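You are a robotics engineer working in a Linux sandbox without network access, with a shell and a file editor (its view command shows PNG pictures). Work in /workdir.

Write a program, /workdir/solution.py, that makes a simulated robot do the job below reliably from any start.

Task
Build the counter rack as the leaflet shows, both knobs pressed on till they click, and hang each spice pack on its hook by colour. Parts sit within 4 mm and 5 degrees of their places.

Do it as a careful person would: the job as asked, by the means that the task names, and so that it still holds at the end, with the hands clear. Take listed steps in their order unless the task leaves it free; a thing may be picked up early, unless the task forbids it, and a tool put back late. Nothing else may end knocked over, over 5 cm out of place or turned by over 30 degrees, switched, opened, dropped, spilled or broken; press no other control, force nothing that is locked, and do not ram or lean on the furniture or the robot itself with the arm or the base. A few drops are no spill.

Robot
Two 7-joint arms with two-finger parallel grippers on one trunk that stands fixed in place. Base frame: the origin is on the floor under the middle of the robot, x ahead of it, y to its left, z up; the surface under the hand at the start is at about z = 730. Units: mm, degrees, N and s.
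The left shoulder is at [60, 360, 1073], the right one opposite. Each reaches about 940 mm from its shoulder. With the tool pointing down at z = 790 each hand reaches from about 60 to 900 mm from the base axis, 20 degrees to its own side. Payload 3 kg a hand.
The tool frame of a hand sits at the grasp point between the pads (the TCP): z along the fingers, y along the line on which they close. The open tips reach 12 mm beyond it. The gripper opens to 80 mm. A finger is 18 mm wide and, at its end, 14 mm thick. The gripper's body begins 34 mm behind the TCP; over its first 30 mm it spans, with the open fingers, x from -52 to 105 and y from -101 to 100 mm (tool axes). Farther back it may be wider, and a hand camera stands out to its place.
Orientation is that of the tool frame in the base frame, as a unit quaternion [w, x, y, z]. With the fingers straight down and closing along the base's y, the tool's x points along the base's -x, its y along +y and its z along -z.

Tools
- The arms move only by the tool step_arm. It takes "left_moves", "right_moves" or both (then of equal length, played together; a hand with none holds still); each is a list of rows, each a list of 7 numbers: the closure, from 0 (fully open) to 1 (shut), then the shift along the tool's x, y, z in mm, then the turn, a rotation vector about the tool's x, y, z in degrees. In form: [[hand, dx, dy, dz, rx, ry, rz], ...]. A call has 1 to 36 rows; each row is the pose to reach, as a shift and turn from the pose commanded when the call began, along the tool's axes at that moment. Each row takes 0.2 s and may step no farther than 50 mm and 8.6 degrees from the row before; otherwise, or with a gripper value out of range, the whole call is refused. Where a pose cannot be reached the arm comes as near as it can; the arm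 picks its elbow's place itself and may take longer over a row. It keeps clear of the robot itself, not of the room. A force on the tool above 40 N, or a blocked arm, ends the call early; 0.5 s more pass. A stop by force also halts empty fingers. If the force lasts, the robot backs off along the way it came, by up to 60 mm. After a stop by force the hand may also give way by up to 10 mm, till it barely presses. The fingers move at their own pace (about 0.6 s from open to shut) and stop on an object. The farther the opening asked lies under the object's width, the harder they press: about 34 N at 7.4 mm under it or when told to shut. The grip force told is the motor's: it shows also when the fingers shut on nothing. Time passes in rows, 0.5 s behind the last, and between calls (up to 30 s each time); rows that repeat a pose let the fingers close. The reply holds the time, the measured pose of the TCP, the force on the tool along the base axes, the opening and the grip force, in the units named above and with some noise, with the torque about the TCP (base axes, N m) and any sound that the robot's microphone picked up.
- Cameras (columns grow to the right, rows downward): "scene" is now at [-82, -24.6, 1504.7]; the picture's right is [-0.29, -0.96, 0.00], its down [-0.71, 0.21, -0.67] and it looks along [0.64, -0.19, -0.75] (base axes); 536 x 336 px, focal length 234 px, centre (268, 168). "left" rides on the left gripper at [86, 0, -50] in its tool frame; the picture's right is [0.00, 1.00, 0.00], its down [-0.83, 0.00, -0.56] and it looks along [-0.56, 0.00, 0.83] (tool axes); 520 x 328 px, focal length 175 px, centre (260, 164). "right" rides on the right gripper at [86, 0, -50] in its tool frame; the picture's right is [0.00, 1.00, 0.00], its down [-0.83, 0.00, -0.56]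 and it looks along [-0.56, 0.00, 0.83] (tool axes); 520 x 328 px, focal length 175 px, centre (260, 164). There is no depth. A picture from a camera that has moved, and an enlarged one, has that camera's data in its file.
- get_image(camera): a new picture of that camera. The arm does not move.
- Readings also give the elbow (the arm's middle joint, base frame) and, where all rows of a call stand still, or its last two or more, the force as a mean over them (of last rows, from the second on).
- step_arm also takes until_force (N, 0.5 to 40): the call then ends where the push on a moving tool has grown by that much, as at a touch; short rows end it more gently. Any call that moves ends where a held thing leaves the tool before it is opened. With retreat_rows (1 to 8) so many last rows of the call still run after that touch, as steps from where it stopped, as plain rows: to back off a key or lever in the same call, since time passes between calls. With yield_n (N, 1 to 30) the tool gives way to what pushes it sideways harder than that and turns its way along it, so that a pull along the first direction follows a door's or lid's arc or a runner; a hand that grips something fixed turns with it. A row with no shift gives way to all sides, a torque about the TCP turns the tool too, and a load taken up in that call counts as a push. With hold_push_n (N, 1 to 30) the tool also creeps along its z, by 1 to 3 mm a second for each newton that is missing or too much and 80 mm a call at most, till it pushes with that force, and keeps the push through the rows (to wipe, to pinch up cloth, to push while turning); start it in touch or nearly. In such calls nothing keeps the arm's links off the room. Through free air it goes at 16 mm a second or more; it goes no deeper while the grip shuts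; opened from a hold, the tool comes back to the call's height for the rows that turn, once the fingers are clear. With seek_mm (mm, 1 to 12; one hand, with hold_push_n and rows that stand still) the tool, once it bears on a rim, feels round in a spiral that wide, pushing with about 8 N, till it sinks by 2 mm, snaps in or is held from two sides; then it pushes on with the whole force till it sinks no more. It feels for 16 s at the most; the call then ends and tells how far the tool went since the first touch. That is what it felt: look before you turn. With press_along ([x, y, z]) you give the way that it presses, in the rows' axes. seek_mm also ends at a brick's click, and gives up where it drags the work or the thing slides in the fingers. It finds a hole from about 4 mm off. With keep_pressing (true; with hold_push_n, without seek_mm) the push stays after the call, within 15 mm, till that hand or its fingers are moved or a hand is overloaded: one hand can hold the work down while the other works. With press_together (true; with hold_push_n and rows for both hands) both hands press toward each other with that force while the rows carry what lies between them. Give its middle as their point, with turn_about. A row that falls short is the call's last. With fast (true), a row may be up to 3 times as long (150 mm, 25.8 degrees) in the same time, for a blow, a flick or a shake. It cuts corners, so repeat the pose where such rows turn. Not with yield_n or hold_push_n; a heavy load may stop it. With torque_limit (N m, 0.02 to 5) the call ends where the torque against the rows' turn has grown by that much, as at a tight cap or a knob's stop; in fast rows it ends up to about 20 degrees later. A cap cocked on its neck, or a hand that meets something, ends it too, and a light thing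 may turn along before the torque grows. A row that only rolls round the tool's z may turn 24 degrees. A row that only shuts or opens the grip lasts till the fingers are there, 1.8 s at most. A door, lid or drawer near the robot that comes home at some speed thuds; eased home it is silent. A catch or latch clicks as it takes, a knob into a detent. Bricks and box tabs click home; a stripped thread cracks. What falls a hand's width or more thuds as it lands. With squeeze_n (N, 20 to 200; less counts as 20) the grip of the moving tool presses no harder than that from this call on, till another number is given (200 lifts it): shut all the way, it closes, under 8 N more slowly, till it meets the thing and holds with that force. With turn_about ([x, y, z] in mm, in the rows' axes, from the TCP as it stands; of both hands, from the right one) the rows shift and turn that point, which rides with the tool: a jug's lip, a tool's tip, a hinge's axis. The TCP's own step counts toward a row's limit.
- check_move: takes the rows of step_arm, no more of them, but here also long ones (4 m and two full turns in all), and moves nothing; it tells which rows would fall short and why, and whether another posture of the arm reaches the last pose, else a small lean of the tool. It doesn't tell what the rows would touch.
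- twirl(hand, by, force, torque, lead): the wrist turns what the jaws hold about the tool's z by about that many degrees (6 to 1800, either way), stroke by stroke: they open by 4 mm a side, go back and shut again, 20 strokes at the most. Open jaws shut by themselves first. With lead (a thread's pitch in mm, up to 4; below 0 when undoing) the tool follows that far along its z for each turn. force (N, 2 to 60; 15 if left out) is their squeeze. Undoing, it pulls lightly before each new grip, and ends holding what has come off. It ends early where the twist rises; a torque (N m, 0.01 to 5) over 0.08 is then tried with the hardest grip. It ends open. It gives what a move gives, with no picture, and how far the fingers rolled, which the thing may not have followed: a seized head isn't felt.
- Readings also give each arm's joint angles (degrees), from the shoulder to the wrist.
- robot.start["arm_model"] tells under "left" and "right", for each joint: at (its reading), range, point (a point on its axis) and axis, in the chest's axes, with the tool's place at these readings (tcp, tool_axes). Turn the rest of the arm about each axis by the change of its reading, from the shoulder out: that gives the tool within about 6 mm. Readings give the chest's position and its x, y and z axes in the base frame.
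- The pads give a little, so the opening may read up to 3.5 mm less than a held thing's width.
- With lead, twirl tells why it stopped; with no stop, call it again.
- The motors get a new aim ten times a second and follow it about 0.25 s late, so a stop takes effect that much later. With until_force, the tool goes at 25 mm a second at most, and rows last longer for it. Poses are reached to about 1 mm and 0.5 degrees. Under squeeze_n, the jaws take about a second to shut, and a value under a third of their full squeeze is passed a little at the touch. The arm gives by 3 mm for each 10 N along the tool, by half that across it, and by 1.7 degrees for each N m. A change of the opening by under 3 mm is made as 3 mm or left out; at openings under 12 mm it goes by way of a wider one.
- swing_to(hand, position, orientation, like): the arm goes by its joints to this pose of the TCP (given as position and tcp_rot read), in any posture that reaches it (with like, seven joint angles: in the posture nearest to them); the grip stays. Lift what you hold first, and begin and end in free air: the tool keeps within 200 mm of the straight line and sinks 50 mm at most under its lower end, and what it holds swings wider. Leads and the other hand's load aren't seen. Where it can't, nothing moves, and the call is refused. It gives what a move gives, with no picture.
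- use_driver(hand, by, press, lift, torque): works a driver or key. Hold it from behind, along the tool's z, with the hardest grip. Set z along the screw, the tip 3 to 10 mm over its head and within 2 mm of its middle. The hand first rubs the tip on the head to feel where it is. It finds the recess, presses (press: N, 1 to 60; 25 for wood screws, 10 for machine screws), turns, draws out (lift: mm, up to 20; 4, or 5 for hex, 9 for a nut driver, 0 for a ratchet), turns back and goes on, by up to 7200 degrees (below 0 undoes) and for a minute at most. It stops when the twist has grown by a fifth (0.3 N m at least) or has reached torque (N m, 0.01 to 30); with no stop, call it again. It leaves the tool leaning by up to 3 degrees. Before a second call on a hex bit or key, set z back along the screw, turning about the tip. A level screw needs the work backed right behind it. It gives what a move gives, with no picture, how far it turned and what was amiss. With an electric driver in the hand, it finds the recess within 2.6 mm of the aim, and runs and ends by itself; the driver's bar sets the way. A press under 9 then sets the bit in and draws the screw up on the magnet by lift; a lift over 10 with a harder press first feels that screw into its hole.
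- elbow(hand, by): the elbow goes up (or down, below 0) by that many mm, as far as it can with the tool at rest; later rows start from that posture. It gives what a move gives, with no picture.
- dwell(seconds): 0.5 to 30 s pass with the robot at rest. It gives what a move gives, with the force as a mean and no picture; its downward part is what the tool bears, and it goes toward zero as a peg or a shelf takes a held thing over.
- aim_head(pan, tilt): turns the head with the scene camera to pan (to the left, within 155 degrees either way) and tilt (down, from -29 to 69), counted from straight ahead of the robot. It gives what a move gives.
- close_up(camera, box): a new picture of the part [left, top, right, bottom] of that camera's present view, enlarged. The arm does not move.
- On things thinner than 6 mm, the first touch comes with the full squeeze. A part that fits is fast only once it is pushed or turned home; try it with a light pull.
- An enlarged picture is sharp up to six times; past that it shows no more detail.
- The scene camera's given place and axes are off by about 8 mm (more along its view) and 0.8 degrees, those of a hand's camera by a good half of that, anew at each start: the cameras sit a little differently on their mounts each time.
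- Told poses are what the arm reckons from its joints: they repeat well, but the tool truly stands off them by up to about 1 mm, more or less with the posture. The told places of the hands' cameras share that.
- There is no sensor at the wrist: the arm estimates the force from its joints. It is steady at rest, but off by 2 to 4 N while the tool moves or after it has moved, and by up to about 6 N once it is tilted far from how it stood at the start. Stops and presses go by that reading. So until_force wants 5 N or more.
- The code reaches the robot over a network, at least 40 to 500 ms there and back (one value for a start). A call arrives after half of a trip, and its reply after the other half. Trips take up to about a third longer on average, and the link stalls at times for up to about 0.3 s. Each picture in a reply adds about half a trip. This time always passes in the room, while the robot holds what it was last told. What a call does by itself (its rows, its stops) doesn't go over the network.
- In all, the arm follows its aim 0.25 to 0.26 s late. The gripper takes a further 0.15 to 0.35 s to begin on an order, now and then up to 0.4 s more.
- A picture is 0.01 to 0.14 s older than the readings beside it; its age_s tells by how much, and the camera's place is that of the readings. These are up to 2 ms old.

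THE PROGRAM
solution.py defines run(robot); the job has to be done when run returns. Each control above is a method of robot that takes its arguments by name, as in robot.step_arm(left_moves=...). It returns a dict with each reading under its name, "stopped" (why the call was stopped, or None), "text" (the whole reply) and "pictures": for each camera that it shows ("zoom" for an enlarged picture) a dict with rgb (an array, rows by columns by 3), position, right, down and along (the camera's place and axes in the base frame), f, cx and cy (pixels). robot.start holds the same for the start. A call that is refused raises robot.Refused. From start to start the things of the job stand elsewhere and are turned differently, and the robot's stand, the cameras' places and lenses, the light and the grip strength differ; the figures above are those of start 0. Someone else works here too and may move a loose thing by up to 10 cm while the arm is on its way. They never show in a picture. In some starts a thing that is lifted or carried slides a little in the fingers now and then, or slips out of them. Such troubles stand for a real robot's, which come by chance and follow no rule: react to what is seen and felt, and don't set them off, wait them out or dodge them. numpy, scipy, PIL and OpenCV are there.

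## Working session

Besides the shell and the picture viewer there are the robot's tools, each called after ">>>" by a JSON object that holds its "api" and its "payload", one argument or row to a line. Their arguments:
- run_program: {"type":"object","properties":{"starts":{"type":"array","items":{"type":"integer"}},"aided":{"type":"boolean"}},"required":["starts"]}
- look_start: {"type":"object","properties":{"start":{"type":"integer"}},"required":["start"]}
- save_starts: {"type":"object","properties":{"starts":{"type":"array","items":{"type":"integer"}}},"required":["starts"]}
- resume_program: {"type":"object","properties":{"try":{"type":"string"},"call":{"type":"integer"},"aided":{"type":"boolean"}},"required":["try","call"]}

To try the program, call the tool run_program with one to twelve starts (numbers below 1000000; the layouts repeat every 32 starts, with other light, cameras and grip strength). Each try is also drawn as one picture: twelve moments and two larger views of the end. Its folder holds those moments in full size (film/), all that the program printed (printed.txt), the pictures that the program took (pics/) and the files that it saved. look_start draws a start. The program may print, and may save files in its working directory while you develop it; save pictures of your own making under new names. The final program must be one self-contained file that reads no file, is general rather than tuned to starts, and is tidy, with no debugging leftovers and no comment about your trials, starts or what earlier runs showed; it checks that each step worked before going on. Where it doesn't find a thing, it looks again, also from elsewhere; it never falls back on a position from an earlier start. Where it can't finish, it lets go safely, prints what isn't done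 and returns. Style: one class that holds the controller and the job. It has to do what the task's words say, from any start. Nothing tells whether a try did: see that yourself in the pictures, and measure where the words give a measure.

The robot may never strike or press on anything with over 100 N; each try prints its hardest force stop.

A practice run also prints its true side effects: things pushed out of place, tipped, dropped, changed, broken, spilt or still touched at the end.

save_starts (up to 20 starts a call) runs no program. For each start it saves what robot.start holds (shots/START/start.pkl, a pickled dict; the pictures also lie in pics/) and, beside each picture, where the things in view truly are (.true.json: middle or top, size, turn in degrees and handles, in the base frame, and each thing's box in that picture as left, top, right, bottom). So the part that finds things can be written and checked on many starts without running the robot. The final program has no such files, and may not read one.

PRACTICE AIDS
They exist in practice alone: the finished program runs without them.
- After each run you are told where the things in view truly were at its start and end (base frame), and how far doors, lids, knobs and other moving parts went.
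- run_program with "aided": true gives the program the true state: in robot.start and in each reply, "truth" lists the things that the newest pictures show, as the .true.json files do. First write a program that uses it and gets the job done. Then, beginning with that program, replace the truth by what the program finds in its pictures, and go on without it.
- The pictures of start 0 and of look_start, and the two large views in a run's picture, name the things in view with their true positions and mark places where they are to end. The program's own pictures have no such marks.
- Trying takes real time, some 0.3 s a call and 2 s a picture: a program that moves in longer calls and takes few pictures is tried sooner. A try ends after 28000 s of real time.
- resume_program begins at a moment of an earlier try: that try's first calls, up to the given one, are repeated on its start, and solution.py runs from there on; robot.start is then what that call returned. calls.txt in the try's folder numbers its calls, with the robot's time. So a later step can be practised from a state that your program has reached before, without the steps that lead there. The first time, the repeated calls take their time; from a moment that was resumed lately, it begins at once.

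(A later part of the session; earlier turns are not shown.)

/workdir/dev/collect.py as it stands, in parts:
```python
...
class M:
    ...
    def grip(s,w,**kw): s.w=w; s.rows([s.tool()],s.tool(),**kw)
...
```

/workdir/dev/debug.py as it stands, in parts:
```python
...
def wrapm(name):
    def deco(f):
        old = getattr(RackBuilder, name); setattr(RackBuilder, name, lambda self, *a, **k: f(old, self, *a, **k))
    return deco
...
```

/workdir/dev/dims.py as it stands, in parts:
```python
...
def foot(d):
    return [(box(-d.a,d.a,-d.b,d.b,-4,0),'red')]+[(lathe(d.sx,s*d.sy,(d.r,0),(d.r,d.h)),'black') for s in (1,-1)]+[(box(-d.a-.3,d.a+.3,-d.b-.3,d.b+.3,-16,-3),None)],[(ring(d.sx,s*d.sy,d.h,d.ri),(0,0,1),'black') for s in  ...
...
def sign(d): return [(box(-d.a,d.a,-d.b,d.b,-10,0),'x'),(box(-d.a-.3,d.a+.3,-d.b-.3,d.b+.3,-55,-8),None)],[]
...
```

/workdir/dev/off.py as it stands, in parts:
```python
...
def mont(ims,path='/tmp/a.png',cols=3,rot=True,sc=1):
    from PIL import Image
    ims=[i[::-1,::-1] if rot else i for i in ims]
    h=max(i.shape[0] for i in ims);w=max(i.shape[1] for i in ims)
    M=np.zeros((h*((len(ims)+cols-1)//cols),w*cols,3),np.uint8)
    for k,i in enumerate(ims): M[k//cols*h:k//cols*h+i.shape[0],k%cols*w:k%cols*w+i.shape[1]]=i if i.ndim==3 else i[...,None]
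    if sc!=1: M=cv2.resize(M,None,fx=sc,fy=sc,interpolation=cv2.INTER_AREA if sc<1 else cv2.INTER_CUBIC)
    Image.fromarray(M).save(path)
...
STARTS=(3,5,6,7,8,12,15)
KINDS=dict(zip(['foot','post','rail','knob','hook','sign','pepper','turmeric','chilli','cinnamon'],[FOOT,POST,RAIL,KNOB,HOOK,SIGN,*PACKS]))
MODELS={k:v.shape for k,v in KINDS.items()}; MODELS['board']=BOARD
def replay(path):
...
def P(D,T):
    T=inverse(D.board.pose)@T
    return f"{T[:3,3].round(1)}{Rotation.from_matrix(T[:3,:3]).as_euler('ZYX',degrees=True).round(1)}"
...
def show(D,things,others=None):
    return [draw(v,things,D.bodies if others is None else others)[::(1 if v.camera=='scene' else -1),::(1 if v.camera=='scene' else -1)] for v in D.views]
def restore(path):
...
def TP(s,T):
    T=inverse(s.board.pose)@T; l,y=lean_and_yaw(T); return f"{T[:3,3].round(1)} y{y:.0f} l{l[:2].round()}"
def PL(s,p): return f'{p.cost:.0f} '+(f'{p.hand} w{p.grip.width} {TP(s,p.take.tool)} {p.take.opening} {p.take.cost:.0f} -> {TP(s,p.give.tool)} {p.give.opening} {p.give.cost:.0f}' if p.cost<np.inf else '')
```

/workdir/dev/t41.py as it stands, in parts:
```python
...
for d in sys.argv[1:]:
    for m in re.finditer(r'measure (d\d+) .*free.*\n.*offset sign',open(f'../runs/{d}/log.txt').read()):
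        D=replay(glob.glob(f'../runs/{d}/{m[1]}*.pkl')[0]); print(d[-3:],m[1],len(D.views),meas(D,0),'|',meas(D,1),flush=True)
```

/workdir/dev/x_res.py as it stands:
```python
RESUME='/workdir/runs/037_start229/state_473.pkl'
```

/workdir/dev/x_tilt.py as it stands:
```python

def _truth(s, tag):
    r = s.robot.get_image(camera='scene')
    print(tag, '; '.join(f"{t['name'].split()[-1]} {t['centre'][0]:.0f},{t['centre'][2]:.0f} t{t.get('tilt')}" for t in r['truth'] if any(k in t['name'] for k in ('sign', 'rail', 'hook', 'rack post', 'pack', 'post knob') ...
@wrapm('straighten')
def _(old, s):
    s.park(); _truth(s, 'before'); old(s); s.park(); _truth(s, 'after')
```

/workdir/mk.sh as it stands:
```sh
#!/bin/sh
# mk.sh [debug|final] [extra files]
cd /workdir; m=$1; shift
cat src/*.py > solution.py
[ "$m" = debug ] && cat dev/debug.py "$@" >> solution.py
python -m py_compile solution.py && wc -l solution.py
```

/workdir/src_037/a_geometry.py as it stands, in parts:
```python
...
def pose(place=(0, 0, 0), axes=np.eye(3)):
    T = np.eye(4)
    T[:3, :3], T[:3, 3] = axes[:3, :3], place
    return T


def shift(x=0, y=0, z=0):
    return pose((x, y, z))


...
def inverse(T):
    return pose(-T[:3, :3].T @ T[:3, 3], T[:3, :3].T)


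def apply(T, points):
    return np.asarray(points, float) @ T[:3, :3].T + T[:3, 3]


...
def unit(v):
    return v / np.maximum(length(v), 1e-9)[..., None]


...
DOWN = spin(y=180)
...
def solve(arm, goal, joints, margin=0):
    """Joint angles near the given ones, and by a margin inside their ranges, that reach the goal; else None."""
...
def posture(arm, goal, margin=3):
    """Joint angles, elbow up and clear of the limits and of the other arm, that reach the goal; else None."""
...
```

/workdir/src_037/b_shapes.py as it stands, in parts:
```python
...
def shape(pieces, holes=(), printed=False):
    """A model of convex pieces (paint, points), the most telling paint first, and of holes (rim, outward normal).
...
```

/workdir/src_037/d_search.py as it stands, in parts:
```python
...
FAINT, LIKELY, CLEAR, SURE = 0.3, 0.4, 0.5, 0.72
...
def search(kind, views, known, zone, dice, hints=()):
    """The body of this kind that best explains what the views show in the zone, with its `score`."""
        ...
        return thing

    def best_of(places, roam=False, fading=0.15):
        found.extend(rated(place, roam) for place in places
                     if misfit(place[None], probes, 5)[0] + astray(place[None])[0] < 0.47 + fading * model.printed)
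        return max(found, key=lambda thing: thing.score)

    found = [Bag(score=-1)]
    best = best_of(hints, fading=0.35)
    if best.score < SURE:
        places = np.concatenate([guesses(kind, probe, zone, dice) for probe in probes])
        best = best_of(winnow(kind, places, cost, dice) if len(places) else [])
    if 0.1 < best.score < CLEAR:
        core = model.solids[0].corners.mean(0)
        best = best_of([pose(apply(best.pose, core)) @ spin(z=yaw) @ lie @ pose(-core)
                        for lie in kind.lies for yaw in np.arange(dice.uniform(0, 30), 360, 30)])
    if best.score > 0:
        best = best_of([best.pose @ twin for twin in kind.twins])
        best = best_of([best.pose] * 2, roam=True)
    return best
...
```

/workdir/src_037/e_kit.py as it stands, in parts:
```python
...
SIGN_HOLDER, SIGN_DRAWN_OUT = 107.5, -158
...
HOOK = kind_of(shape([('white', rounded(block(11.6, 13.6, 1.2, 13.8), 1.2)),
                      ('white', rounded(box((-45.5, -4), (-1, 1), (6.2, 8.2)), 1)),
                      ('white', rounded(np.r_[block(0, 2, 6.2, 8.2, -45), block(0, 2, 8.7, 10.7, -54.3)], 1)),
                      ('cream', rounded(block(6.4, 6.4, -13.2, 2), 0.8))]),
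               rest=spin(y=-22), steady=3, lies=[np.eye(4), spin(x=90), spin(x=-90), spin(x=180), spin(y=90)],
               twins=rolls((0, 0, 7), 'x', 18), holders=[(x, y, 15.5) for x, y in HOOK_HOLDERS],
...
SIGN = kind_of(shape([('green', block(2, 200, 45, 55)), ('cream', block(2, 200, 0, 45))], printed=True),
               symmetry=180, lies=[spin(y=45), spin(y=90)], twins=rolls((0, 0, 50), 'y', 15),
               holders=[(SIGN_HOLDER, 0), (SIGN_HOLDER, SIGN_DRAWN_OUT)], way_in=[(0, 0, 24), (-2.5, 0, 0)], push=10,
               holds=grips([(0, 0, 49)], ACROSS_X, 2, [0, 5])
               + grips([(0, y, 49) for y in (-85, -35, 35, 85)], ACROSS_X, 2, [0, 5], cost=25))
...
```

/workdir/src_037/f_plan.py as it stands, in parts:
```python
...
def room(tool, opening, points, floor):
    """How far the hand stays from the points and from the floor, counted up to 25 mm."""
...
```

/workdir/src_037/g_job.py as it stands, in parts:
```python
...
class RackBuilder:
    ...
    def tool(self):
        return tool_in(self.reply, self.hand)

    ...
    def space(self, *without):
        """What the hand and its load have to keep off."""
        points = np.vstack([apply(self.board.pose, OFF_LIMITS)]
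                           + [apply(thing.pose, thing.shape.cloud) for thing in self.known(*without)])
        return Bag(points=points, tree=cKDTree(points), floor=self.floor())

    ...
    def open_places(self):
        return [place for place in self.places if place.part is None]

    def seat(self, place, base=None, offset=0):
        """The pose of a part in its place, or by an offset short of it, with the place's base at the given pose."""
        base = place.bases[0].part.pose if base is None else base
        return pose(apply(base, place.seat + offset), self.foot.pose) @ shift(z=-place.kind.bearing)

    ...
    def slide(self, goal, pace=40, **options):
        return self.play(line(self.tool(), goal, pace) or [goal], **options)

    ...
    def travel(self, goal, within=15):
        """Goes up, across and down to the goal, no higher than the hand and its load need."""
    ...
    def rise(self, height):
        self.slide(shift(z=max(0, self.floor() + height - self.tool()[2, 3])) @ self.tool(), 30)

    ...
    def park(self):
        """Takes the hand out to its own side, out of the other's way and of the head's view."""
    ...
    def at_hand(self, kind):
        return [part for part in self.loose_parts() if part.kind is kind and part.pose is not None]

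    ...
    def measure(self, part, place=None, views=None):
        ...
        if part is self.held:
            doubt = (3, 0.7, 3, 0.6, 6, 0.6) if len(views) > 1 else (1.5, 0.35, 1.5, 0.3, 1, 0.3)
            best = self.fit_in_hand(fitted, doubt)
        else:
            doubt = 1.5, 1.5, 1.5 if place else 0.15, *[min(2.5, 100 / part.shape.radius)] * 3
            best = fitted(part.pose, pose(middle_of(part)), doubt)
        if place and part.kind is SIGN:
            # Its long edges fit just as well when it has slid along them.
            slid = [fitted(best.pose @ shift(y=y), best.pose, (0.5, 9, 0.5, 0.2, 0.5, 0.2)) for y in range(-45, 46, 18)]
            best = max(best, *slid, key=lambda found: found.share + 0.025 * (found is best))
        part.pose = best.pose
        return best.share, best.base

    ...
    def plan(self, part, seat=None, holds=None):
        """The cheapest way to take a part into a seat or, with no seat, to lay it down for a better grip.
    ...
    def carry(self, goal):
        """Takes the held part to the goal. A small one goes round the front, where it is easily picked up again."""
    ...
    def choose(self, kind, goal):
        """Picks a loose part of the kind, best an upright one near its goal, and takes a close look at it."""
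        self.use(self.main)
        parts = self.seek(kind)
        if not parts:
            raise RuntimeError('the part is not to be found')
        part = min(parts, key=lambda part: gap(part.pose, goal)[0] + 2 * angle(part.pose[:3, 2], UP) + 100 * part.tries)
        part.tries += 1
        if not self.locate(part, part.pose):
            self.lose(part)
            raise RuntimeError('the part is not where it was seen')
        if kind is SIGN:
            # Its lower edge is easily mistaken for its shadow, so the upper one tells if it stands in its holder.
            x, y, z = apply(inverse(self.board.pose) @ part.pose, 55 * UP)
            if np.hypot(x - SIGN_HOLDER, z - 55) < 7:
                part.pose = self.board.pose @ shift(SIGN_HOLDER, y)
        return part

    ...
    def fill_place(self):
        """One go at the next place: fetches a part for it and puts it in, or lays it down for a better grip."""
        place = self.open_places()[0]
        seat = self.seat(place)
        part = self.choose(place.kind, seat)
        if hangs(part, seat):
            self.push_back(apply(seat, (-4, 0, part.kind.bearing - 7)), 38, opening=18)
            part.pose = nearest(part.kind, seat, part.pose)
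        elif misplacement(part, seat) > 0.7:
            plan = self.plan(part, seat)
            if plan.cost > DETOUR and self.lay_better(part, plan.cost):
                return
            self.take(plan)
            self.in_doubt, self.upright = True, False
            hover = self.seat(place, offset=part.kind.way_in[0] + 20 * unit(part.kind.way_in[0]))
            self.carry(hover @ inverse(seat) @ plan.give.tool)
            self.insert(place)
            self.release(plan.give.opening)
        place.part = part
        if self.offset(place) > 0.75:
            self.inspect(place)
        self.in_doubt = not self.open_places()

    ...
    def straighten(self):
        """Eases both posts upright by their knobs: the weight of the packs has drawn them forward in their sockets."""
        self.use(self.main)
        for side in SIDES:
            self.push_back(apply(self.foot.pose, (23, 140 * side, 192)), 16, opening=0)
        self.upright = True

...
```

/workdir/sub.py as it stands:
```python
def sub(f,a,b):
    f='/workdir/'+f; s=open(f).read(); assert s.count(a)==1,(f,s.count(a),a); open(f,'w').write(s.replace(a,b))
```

View /tmp/m.png

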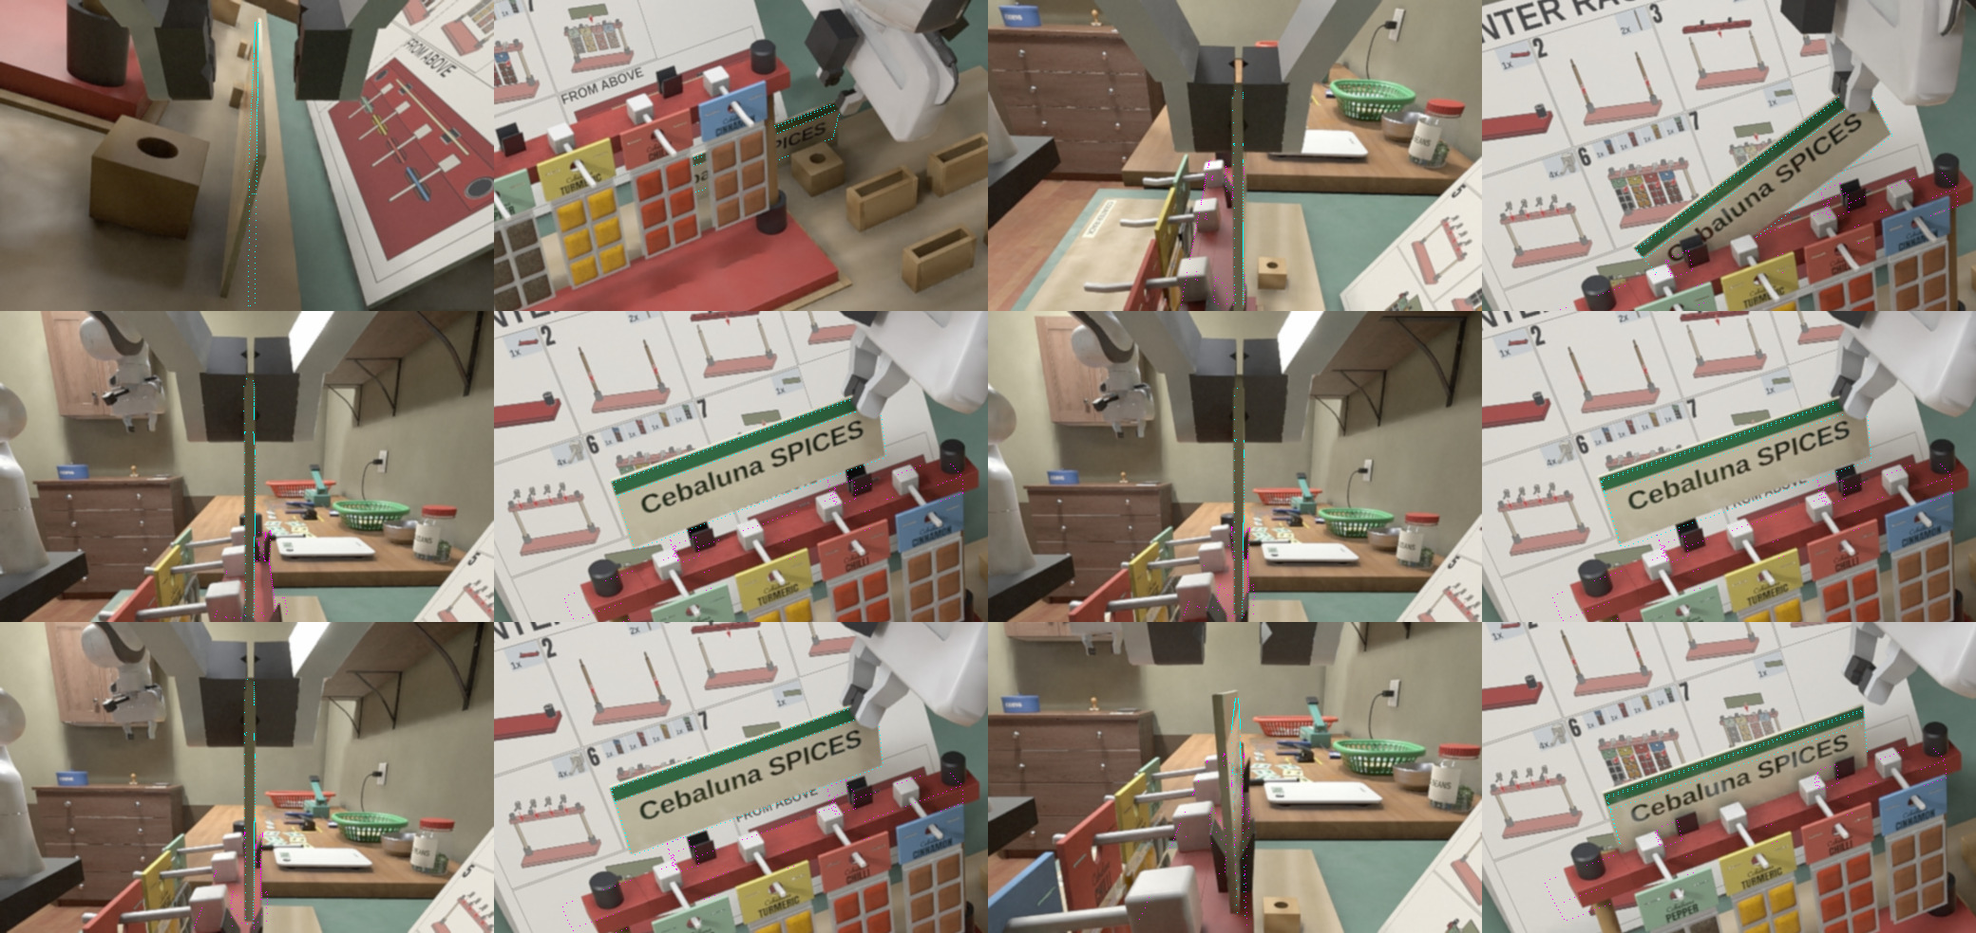

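View /tmp/n.png

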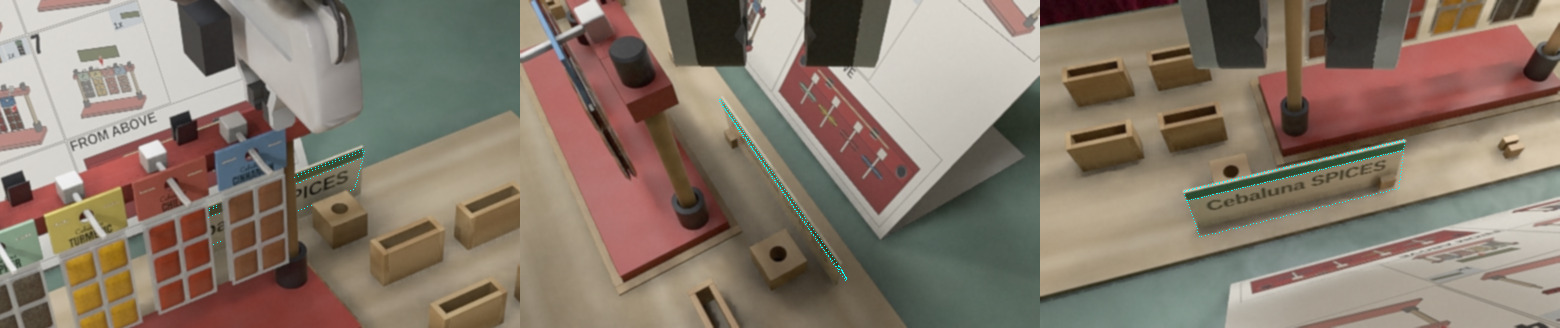

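```bash
cd /workdir/dev && export PYTHONWARNINGS=ignore && cat > t43.py <<'E'
from off import *
ims=[]
for n in ('d002','d003'):
    D=replay(glob.glob(f'../runs/038_start229/{n}*.pkl')[0])
    ims+=show(D,[b for b in D.bodies if b.name in('foot','rail','post','knob','cinnamon','chilli')])
    if n=='d002': sign=D.result; print(P(D,sign))
mont(ims,cols=2,rot=False,sc=1.6)
s=restore('../runs/037_start229/state_473.pkl'); place=s.open_places()[0]; seat=s.seat(place); part=s.at_hand(SIGN)[0]
D=replay(glob.glob(f'../runs/038_start229/d002*.pkl')[0]); part.pose=D.bodies[0].pose; part.tries=1
p=s.plan(part,seat); print(PL(s,p))
take=sign@inverse(part.pose)@p.take.tool
st=Bag(tool=take,j=np.array([-21.,40,6,107,37,26,-142])); s.tool=lambda: st.tool; s.joints=lambda: st.j
s.held=part; s.grip=p.grip; sp=s.space()
def play(way):
    j=st.j
    for w in [st.tool]+way:
        load=apply(w@inverse(p.grip.tool),part.shape.cloud); j=solve(s.arms['right'],w,j) if j is not None else None
        print(TP(s,w),round(room(w,2,sp.points,sp.floor),1),round(sp.tree.query(load)[0].min(),1),None if j is None else j.round())
    st.tool=way[-1]; st.j=posture(s.arms[p.hand],way[-1]); return True
s.play=play
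hover = s.seat(place, offset=part.kind.way_in[0] + 20 * unit(part.kind.way_in[0]))
s.carry(hover @ inverse(seat) @ p.give.tool)
E
python t43.py; sed -n '/^def hand_boxes/,/^def misplacement/p' ../src/f_plan.py; sed -n '/^def access/,/^def best_end/p' ../src/f_plan.py; grep -h -A3 "===== sign" ../runs/03[3467]_*/log.txt | grep "search sign" | cut -d' ' -f5- | sort -t'[' -k3 | awk '{print}' | head -60
```

```text
[ 118.5 -159.5    0.9][ -0.3 -17.7  -0.2]
82 right w2 [ 100.6 -244.2   51.9] y92 l[ 15. -17.] 20 33 -> [ 37.7 -86.4 233.4] y90 l[15. -0.] 12 14
[ 101.4 -245.4   52.5] y92 l[ 15. -17.] 5.4 3.9 [ -21.   40.    6.  107.   38.   25. -143.]
[ 101.4 -245.4   68.5] y92 l[ 15. -17.] 14.2 7.9 [ -21.   38.    6.  108.   37.   26. -142.]
[ 101.4 -245.4   84.5] y92 l[ 15. -17.] 20.2 21.3 [ -21.   36.    6.  109.   36.   27. -140.]
[ 101.4 -245.4  100.5] y92 l[ 15. -17.] 25 35.3 [ -21.   34.    6.  109.   35.   29. -139.]
[ 101.4 -245.4  116.5] y92 l[ 15. -17.] 25 47.3 [ -21.   32.    5.  110.   34.   30. -138.]
[ 101.4 -245.4  132.5] y92 l[ 15. -17.] 25 61.1 [ -21.   30.    5.  110.   33.   31. -137.]
[ 101.4 -245.4  148.5] y92 l[ 15. -17.] 24.1 60.7 [ -22.   29.    5.  110.   32.   33. -135.]
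[ 101.4 -245.4  164.5] y92 l[ 15. -17.] 23.2 58.8 [ -22.   27.    5.  110.   31.   34. -134.]
[ 101.4 -245.4  180.5] y92 l[ 15. -17.] 25 58.6 [ -22.   25.    5.  110.   30.   36. -133.]
[ 101.4 -245.4  196.5] y92 l[ 15. -17.] 25 57.6 [ -22.   24.    5.  110.   29.   37. -132.]
[ 101.4 -245.4  212.5] y92 l[ 15. -17.] 25 59.3 [ -22.   22.    5.  110.   29.   39. -131.]
[  96.5 -219.2  222.6] y92 l[ 16. -15.] 25 58.3 [ -20.   20.    5.  111.   27.   42. -127.]
[  90.3 -194.1  232.4] y92 l[ 16. -13.] 25 53.9 [ -18.   18.    5.  112.   25.   44. -123.]
[  82.5 -170.   241.9] y92 l[ 17. -10.] 25 46.5 [ -16.   16.    5.  113.   24.   47. -119.]
[  73.1 -147.1  251.1] y91 l[17. -7.] 25 35.8 [ -15.   14.    5.  113.   22.   50. -115.]
[  62.4 -125.5  260.1] y91 l[16. -5.] 25 24.7 [ -13.   13.    5.  114.   20.   52. -111.]
[  50.5 -105.2  268.9] y91 l[16. -2.] 25 19.4 [ -11.   11.    5.  115.   19.   55. -108.]
[ 37.5 -86.4 277.4] y90 l[15. -0.] 25 26.2 [ -10.    9.    5.  116.   17.   58. -104.]
def hand_boxes(opening):
    """The lower and upper corners of boxes round the hand, in the tool's frame: fingers, palm, the rest."""
    fingers = [[(-x, s * (opening / 2 + inner), top), (x, s * (opening / 2 + outer), tip)] for s in SIDES
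               for x, inner, outer, top, tip in ((9, 0, 15, -7, 12), (10, 5, 21, -16, -7), (11, 10, 27, -36, -16))]
    palm = [[(-19, -101, -64), (19, 101, -34)], [(-32, -104, -104), (32, 104, -64)]]
    plug = [[(-53, -20, -90), (-25, 20, -42)]]
    camera = [[(70, -22, -85), (106, 22, -47)], [(20, -10, -100), (80, 10, -60)]]
    wrist = [[(-55, -55, -300), (55, 55, -100)], [(-90, -90, -265), (90, 90, -150)]]
    return np.sort(np.array(fingers + palm + plug + camera + wrist, float), axis=1)


def links_of(arm, joints):
    """Convex pieces round an arm: its column, shoulder, upper arm, elbow and forearm."""
    _, (_, shoulder, _, elbow, _, wrist, _), axes = chain(arm, joints)
    return [rounded(np.array(ends), radius) for ends, radius in (
        ([shoulder - 330 * UP, shoulder], 85), (shoulder + 75 * np.outer(SIDES, axes[1]), 70), ([shoulder, elbow], 85),
        (elbow + 50 * np.outer(SIDES, axes[3]), 70), ([elbow, wrist], 85))]


def room(tool, opening, points, floor):
    """How far the hand stays from the points and from the floor, counted up to 25 mm."""
    low, high = hand_boxes(opening).transpose(1, 0, 2)
    local = apply(inverse(tool), points[points @ tool[:3, 2] < tool[:3, 3] @ tool[:3, 2] + 37])
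    local = np.float32(local[np.maximum(np.abs(local[:, 0]), np.abs(local[:, 1])) < 130].T.copy())
    beside = np.maximum(np.float32(low)[..., None] - local, local - np.float32(high)[..., None]).max(1)
    above = tool[2, 3] + np.minimum(low * tool[2, :3], high * tool[2, :3]).sum(1) - floor
    gaps = np.minimum(beside.min(1, initial=99), above)
    return min(25, gaps[:6].min(), (gaps[6:].min() - 1) * 0.6)


def pinched(model, place, width):
    """Whether a part that has this pose in the tool's frame lies between the pads."""
    x, y, z = apply(place, model.cloud).T
    return np.any((np.abs(x) < 9) & (np.abs(y) > width / 2 - 2) & (np.abs(z - 2.5) < 8))


def tilt(tool):
    return angle(tool[:3, 2], -UP)


def lowest(model, place):
    return apply(place, model.corners)[:, 2].min()


def nearest(kind, place, other):
    """Of the poses that the part's symmetry makes equal to `place`, the one most like the other."""
    R = place[:3, :3].T @ other[:3, :3]
    return place @ spin(z=round(bearing([R[0, 0] + R[1, 1], R[1, 0] - R[0, 1]]) / kind.symmetry) * kind.symmetry)


def misplacement(part, seat):
def access(arm, kind, tool, grip, space, spares=(10, 6), outs=(0,)):
    """The cost of coming to and leaving this tool pose, the best opening for it, and the pose to come down to.

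    To reach in under something, the hand may come down farther out on the side that it leans to.
    """
    best = np.inf, None
    for k, spare in enumerate(spares):
        opening = min(grip.width + spare, 80)
        clear = room(tool, opening, space.points, space.floor)
        if clear > 0.3 and 40 / (1 + clear) + 5 * k < best[0]:
            best = 40 / (1 + clear) + 5 * k, opening
    if best[1] is None or room(tool, grip.width, space.points, space.floor) < 0:
        return np.inf, None, None
    back = tool @ shift(z=-standoff(kind, grip.tool))
    for out in outs if tilt(tool) > 30 else outs[:1]:
        entry = pose(-out * tool[:3, 2] * [1, 1, 0]) @ back
        way = [tool, tool @ shift(z=-12), *line(entry, back, 30)]
        way += [shift(z=rise) @ entry for rise in np.arange(0, max(40, space.floor + 230 - back[2, 3]), 35)]
        clear = min(room(step, best[1], space.points, -np.inf) for step in way)
        if clear > 0.3:
            effort = max(strain(arm, step) for step in (tool, entry, shift(z=50) @ entry))
            return best[0] + out + 80 / (1 + clear) + effort, best[1], entry
    return np.inf, None, None


def cheapest(options, surcharge, margin):
    """The option that costs about the least with its surcharge, which is slow to work out."""
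    best = Bag(cost=np.inf)
    for option in sorted(options, key=lambda option: option.cost):
        if option.cost + margin > best.cost:
            break
        option = Bag(**vars(option))
        option.cost += surcharge(option)
        if option.cost < best.cost:
            best = option
    return best


def best_end(arm, kind, grip, choices, space, **leeway):
search sign 0.71 [ 115.9 -157.9  0.9][ -0.3 -14.7  0.2]
search sign 0.58 [106.9 -73.9 25. ][ -1.9 -14.6  2.4]
search sign 0.46 [77.8 20.6 77.7][ -1.9 23.5 178.3]
search sign 0.80 [ 107.6 -158.4  -0.1][ 0. -0.7 0.2]
search sign 0.76 [ 108.2 -156.8  -0.7][ 0.1 -0.5 0.1]
search sign 0.74 [ 108.2 -158.  -0.1][ 0.2 -1.2 0. ]
search sign 0.71 [ 110.3 -157.7  -0.5][ 0.2 -2.2 0.1]
search sign 0.75 [ 107.4 -158.1  0.4][ 0.2 0.2 -0. ]
search sign 0.68 [ 108.2 -158.5  -0.5][ 0.3 -0.9 0. ]
search sign 0.74 [ 108.7 -159.1  -1.3][ 0.4 -1.7 -0.1]
search sign 0.50 [ 91. -157.8  4.3][ 0.5 21.8 0.4]
search sign 0.70 [ 108.3 -158.6  -0.5][-0. -1. 0.]
search sign 0.80 [ 107.2 -157.7  -0.9][-0.1 -0.6 0.1]
search sign 0.80 [ 110.4 -158.9  -1.6][-0.1 -2.5 0.1]
search sign 0.72 [ 33.2 -0.3 179.5][-0.1 -4. -0. ]
search sign 0.74 [ 107.8 -159.5  -0.8][-0.1 0.5 -0.1]
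search sign 0.81 [ 107.3 -158.3  -1.8][-0.1 1.  0.1]
search sign 0.84 [ 105.9 -158.8  -0.2][-0.1 1.  0.3]
search sign 0.67 [ 105.1 -158.3  -0.8][-0.1 1.4 -0.1]
search sign 0.82 [ 105.9 -157.9  -1. ][-0.1 1.4 0.1]
search sign 0.79 [ 107.3 -158.2  -1.3][-0.2 -0.9 0.2]
search sign 0.74 [ 106.3 -158.6  -0.2][-0.2 -2.  0.4]
search sign 0.67 [ 107.1 -159.2  -2.2][-0.2 -2.9 -0.4]
search sign 0.61 [ 32.4  0.9 179.2][-0.2 -3.2 0.2]
search sign 0.73 [ 111.3 -157.8  0.2][-0.2 -5.4 -0.2]
search sign 0.73 [ 107.6 -159.2  -0.7][-0.2 0.2 0.4]
search sign 0.81 [ 106.7 -158.5  -1. ][-0.2 0.6 0.2]
search sign 0.76 [ 106.4 -159.8  -0.6][-0.2 0.7 0.3]
search sign 0.80 [ 107.1 -159.1  0.2][-0.2 0.9 0.1]
search sign 0.75 [ 106.6 -158.3  -0.5][-0.3 -3.9 0.4]
search sign 0.75 [ 106.6 -158.2  -0.2][-0.3 0.7 0.3]
search sign 0.81 [ 107.1 -158.7  -0.8][-0.3 1.  0.5]
search sign 0.71 [ 106.4 -160.   0.6][-0.3 3.5 -0.2]
search sign 0.76 [ 106.4 -159.5  0.5][-0.4 -1.1 -0.2]
search sign 0.32 [ 36.8 -1.9 184.5][-0.4 -1.2 -0.2]
search sign 0.78 [ 107.3 -158.1  -1. ][-0.4 0.7 0.2]
search sign 0.75 [ 105.5 -158.1  -0.3][-0.4 4.6 0. ]
search sign 0.59 [ 109.8 -157.  -2. ][-1.2 -4.3 0.6]
search sign 0.34 [-11.7  1. 245.8][-177.4  70.7 -174.7]
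search sign 0.27 [83.5 35.9 5.6][-179.7  11.6  -0.4]
search sign 0.40 [80.3 27.5 -8.8][-179.7  22.8  -0.1]
search sign 0.43 [83.5 37.6 1.2][-179.9  14.4  -0.3]
search sign 0.60 [ 118.1 -160.   3.4][-179.9  16.9  0.1]
search sign 0.74 [ 106.9 -158.2  -0.3][0. 0.5 0.2]
search sign 0.77 [ 106.8 -158.8  -0.7][0. 0.5 0.3]
search sign 0.78 [ 107.8 -158.3  -0.8][0.1 0.4 0.3]
search sign 0.78 [ 108.1 -158.4  -1.1][0.1 0.6 0. ]
search sign 0.77 [ 107.4 -158.6  -0.4][0.1 0.6 0.3]
search sign 0.80 [ 106.6 -158.7  -1. ][0.1 0.9 0.1]
search sign 0.78 [ 106.4 -154.5  -0.8][0.1 1. 0.3]
search sign 0.81 [ 107.7 -158.5  -0.5][0.3 0.3 0. ]
search sign 0.77 [ 107.5 -158.1  -0.3][0.3 0.9 0.3]
search sign 0.76 [ 107.5 -157.3  -0.3][0.6 0.4 0. ]
search sign 0.47 [ 82.3 -89.8  0. ][179.  34.7 -1.4]
```

View /tmp/a.png

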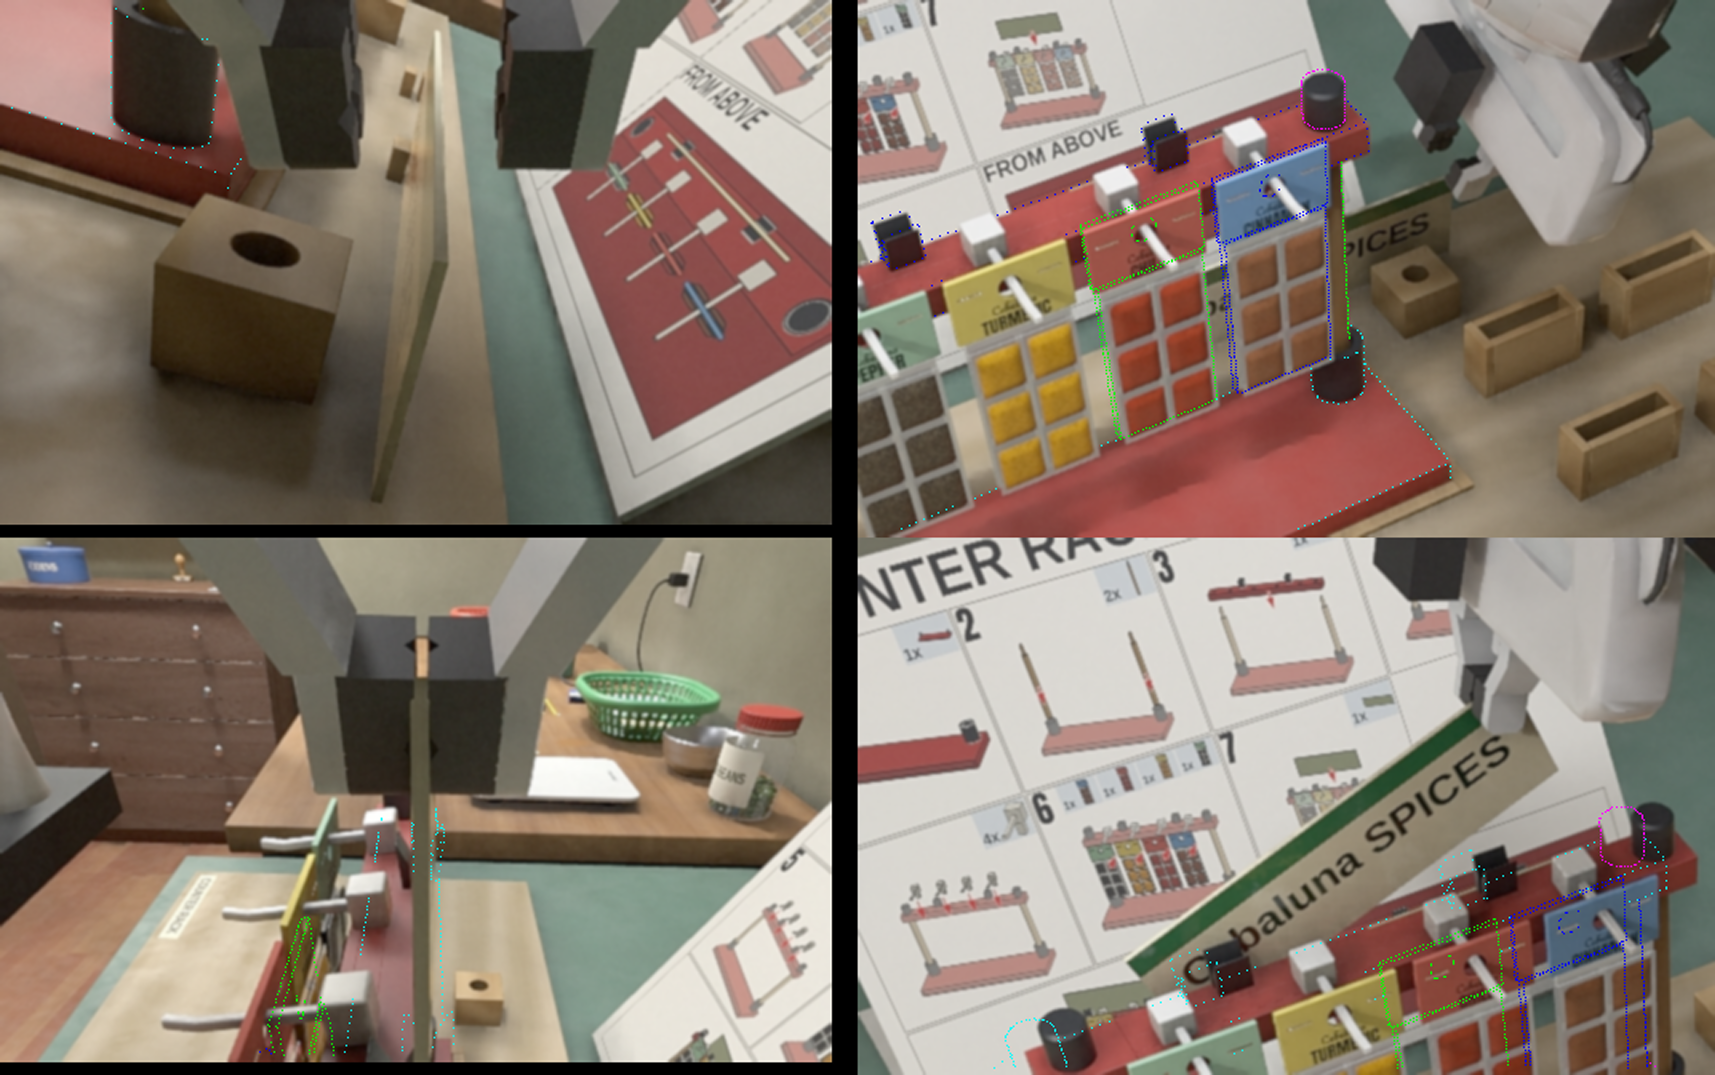

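```bash
cd /workdir && python - <<'E'
from sub import sub
sub('src/g_job.py','if np.hypot(x - SIGN_HOLDER, z - 55) < 7:','if np.hypot(x - SIGN_HOLDER, z - 55) < 15:')
sub('src/g_job.py','(0.5, 9, 0.5, 0.2, 0.5, 0.2)','(1, 9, 1.5, 0.2, 2, 0.2)')
sub('src/g_job.py','''            hover = self.seat(place, offset=part.kind.way_in[0] + 20 * unit(part.kind.way_in[0]))
''','''            leeway = 70 if part.kind is SIGN else 20  # The sign, held by one end, may droop.
            hover = self.seat(place, offset=part.kind.way_in[0] + leeway * unit(part.kind.way_in[0]))
''')
sub('src/d_search.py','''    best = best_of(hints, fading=0.35)
''','''    best = best_of(hints, fading=0.35)
    if best.score < SURE and model.printed:
        best = best_of(2 * hints, roam=True, fading=0.35)
''')
E
cd dev && export PYTHONWARNINGS=ignore && cat > t44.py <<'E'
from off import *
import re
dice=np.random.default_rng(0)
for d in sys.argv[1:]:
    for m in re.finditer(r'search sign (.*)\n.*locate (d\d+) sign',open(f'../runs/{d}/log.txt').read()):
        D=replay(glob.glob(f'../runs/{d}/{m[2]}*.pkl')[0]); rail=[b for b in D.bodies if b.name=='rail' and b.pose[2,3]>900]
        hints=[D.hint]+[D.board.pose@shift(*h) for h in SIGN.holders]+[pose(apply(r.pose,(9,0,z)),D.board.pose) for r in rail for z in (0,6,12)]
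        t=time.time(); f=search(SIGN,D.views,D.bodies,D.zone,dice,hints)
        print(d[-3:],m[2],m[1],'|',round(f.score,2),P(D,f.pose) if f.score>-1 else '',round(time.time()-t,1),flush=True)
E
(timeout 400 python t44.py 037_start225 038_start229 036_start212 > /tmp/a.txt 2>&1 & timeout 400 python t44.py 037_start22{0,1,2,3,4,6,7,8,9} > /tmp/b.txt 2>&1; wait; cat /tmp/a.txt /tmp/b.txt)
```

```text
225 d004 0.77 [107.5  2.  -0.2][-0.2 0.9 -0.1] | 0.78 [107.6   1.7  -0.1][-0.2  0.8 -0.1] 3.9
225 d086 0.74 [ 107.8 -159.5  -0.8][-0.1 0.5 -0.1] | 0.74 [ 107.8 -159.5   -0.8][-0.1  0.5 -0.1] 3.7
225 d098 0.46 [77.8 20.6 77.7][ -1.9 23.5 178.3] | 0.65 [ 32.8   0.6 179.2][-0.3 -3.8  0.1] 11.4
225 d099 0.40 [80.3 27.5 -8.8][-179.7  22.8  -0.1] | 0.69 [ 34.    0.2 178.8][-0.1 -5.  -0. ] 10.9
225 d100 0.43 [83.5 37.6 1.2][-179.9  14.4  -0.3] | 0.32 [87.5 29.1 81.1][  -0.1   29.7 -179.4] 11.7
225 d101 0.27 [83.5 35.9 5.6][-179.7  11.6  -0.4] | 0.58 [ 32.9   1.3 178.6][-0.1 -4.9 -0.1] 4.0
225 d102 0.72 [ 33.2 -0.3 179.5][-0.1 -4. -0. ] | 0.72 [ 33.2  -0.3 179.5][-0.1 -4.1 -0. ] 5.6
225 d104 0.68 [ 33.3  0.1 179.7][-0.3 -4.1 0.2] | 0.68 [ 33.3   0.1 179.7][-0.3 -4.1  0.2] 6.8
229 d001 0.73 [ 117.4 -157.9  0.9][ -0.3 -17.8  0.2] | 0.79 [ 106.9 -157.7   -0.5][-0.3 -4.1  0.2] 5.6
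229 d061 0.54 [102.3 84.5 99.9][177.3 27.4 -79.8] | 0.67 [ 37.8   0.7 180.1][-0.8 -4.1 -0.1] 4.7
229 d064 0.73 [ 37.7  0.8 179.7][179.4  3.8  0.4] | 0.57 [ 37.8 -16.9 179.1][-0.7 -4.1 -0.2] 6.9
229 d068 0.74 [ 37.7  0.6 179.8][179.2  4.3 -0. ] | 0.74 [ 37.7   0.6 179.8][179.2   4.3  -0. ] 4.2
212 d004 0.82 [107.9  0.2 -1.1][-0.3 0.3 -0.1] | 0.82 [107.9   0.2  -1.1][-0.3  0.3 -0.1] 3.6
212 d075 0.79 [ 107.3 -158.2  -1.3][-0.2 -0.9 0.2] | 0.79 [ 107.3 -158.2   -1.3][-0.2 -0.9  0.2] 3.4
212 d087 0.61 [ 32.4  0.9 179.2][-0.2 -3.2 0.2] | 0.63 [ 32.6   0.9 179.2][-0.2 -3.5  0.1] 9.9
220 d004 0.85 [107.1  1.3 -0.9][-0. -0.7 -0. ] | 0.85 [107.1   1.3  -0.9][-0.  -0.7 -0. ] 3.8
220 d073 0.76 [ 106.4 -159.8  -0.6][-0.2 0.7 0.3] | 0.76 [ 106.4 -159.8   -0.6][-0.2  0.7  0.3] 3.7
221 d004 0.78 [107.  -0.3 -0.6][-0.1 0.3 0. ] | 0.78 [107.   -0.2  -0.7][-0.1  0.3  0. ] 4.2
221 d071 0.75 [ 105.5 -158.1  -0.3][-0.4 4.6 0. ] | 0.75 [ 105.5 -158.1   -0.4][-0.4  4.6  0. ] 3.9
222 d004 0.82 [108.1 -0.3 -1.2][-0.1 0.5 -0.1] | 0.82 [108.1  -0.3  -1.2][-0.1  0.5 -0.1] 4.1
222 d088 0.81 [ 107.3 -158.3  -1.8][-0.1 1.  0.1] | 0.81 [ 107.3 -158.3   -1.8][-0.1  1.   0.1] 3.8
223 d004 0.80 [107.9  0.9 -1. ][-0.1 0.4 0. ] | 0.8 [107.9   0.9  -1. ][-0.1  0.4  0. ] 4.2
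223 d082 0.74 [ 108.2 -158.  -0.1][ 0.2 -1.2 0. ] | 0.74 [ 108.2 -158.    -0.1][ 0.2 -1.2  0. ] 3.1
224 d004 0.84 [107.9  0.2 -1.3][-0. -1. 0.] | 0.84 [107.9   0.2  -1.3][-0. -1.  0.] 4.3
224 d082 0.77 [ 107.5 -158.1  -0.3][0.3 0.9 0.3] | 0.77 [ 107.5 -158.1   -0.3][0.3 0.9 0.3] 3.6
226 d004 0.81 [108.  0.2 -0.8][-0. -0.6 0. ] | 0.81 [108.    0.2  -0.8][-0.  -0.6  0. ] 4.1
226 d086 0.78 [ 107.8 -158.3  -0.8][0.1 0.4 0.3] | 0.78 [ 107.5 -158.2   -1.5][-0.   1.   0.4] 3.7
227 d004 0.85 [107.5  0.1 -1.6][-0.1 -0.4 0. ] | 0.85 [107.5   0.1  -1.6][-0.1 -0.4  0. ] 3.8
227 d077 0.82 [ 105.9 -157.9  -1. ][-0.1 1.4 0.1] | 0.82 [ 105.9 -157.9   -1. ][-0.1  1.4  0.1] 2.1
228 d004 0.85 [106.9  0.9 -0.7][-0. -0.5 0. ] | 0.85 [106.9   0.8  -0.7][-0.  -0.5  0. ] 1.8
228 d107 0.76 [ 106.4 -159.5  0.5][-0.4 -1.1 -0.2] | 0.75 [ 106.4 -159.6    0.5][-0.4 -1.1 -0.2] 1.6
229 d004 0.82 [107.4  0.1 -0.7][ 0. -0.7 0.1] | 0.82 [107.4   0.1  -0.7][ 0.  -0.7  0.1] 2.5
229 d075 0.71 [ 115.9 -157.9  0.9][ -0.3 -14.7  0.2] | 0.84 [ 107.4 -157.8   -0.5][-0.3 -4.8  0.2] 4.6
```

```bash
cd /workdir && awk 'length>120' src/*.py; ./mk.sh debug dev/x_tilt.py dev/x_res.py
```

```text
2158 solution.py
```

>>> {"api": "resume_program", "payload": {
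  "try": "037_start229",
  "call": 473,
  "aided": true
}}

```text
start 229: the program ran to its end; ended at 1020 s after 50 calls; force stops 0; side effects: none; picture: runs/039_start229/film.png
truly, at the start (base frame, mm): rack post middle [670.0, -65.0, 833.0], turned -90.0 degrees; rack post middle [670.0, -495.0, 833.0], turned -90.0 degrees; hook rail middle [433.0, -312.0, 764.0], turned 115.0 degrees; display hook middle [623.0, -37.0, 745.0], turned 81.0 degrees; pepper pack middle [510.0, -520.0, 802.0], turned -90.0 degrees; display hook middle [477.0, -15.0, 748.0], turned -68.0 degrees; turmeric pack middle [600.0, -520.0, 802.0], turned -90.0 degrees; display hook middle [607.0, 67.0, 745.0], turned 32.0 degrees; chilli pack middle [510.0, -608.0, 802.0], turned -90.0 degrees; display hook middle [570.0, 143.0, 745.0], turned 80.0 degrees; cinnamon pack middle [600.0, -608.0, 802.0], turned -90.0 degrees; card sign middle [705.0, -280.0, 767.0], turned -90.0 degrees; post knob middle [417.0, -26.0, 750.0], turned 176.0 degrees; post knob middle [435.0, -485.0, 750.0], turned -90.0 degrees; rack foot middle [597.0, -280.0, 763.0], turned -90.0 degrees; counter rack work board middle [555.0, -280.0, 753.0], turned -90.0 degrees
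truly, at the end (base frame, mm): rack post middle [625.0, -140.0, 837.0], turned -48.0 degrees; rack post middle [625.0, -420.0, 837.0], turned 36.0 degrees; hook rail middle [625.0, -280.0, 921.0], turned -90.0 degrees; display hook middle [595.0, -311.0, 918.0], turned -90.0 degrees; pepper pack middle [594.0, -183.0, 871.0], turned -91.0 degrees; display hook middle [595.0, -375.0, 918.0], turned -90.0 degrees; turmeric pack middle [594.0, -247.0, 871.0], turned -90.0 degrees; display hook middle [595.0, -248.0, 918.0], turned -90.0 degrees; chilli pack middle [594.0, -312.0, 871.0], turned -90.0 degrees; display hook middle [595.0, -183.0, 918.0], turned -90.0 degrees; cinnamon pack middle [593.0, -375.0, 871.0], turned -90.0 degrees; card sign middle [632.0, -279.0, 948.0], turned -90.0 degrees; post knob middle [625.0, -140.0, 930.0], turned -92.0 degrees; post knob middle [625.0, -420.0, 930.0], turned -2.0 degrees
before post 624,838 t1; post 624,838 t1; rail 623,921 t2; hook 593,918 t7; pack 593,871 t1; hook 593,918 t7; pack 592,871 t1; hook 593,918 t7; pack 592,871 t1; hook 593,918 t7; pack 591,871 t1; sign 629,948 t3; knob 623,930 t1; knob 622,930 t1
after post 625,837 t0; post 625,837 t0; rail 625,921 t2; hook 595,918 t7; pack 594,871 t1; hook 595,918 t7; pack 594,871 t1; hook 595,918 t7; pack 594,871 t1; hook 595,918 t6; pack 593,871 t1; sign 632,948 t2; knob 625,930 t0; knob 625,930 t0
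The rack is built and the packs hang on it.
197s cpu 37
```

```bash
cd /workdir && cat > dev/x_hook.py <<'E'

@wrapm('build')
def _(old, s):
    s.park(); _truth(s, 'start')
    s.straighten()
    hooks = sorted([p for p in s.places if p.kind is HOOK], key=lambda p: -p.seat[1])
    for k, place in enumerate(hooks):
        top = pose(apply(s.seat(place), (-2, 0, 15)), s.foot.pose) @ DOWN @ shift(z=-12)
        s.opening = 0
        s.travel(shift(z=10) @ top)
        s.slide(shift(z=-5) @ top, 1, until_force=6)
        s.slide(pose(s.foot.pose[:3, 0] * (2 + k)) @ s.tool(), 0.7, until_force=8)
        _truth(s, f'held{k}') if k in (1, 3) else None
        s.slide(shift(z=12) @ s.tool(), 1)
        s.rise(280)
    s.park(); _truth(s, 'pressed')
    for k in range(2):
        s.robot.dwell(seconds=30); s.robot.dwell(seconds=30); _truth(s, 'later')
E
./mk.sh debug dev/x_tilt.py dev/x_hook.py dev/x_res.py
```

```text
2176 solution.py
```

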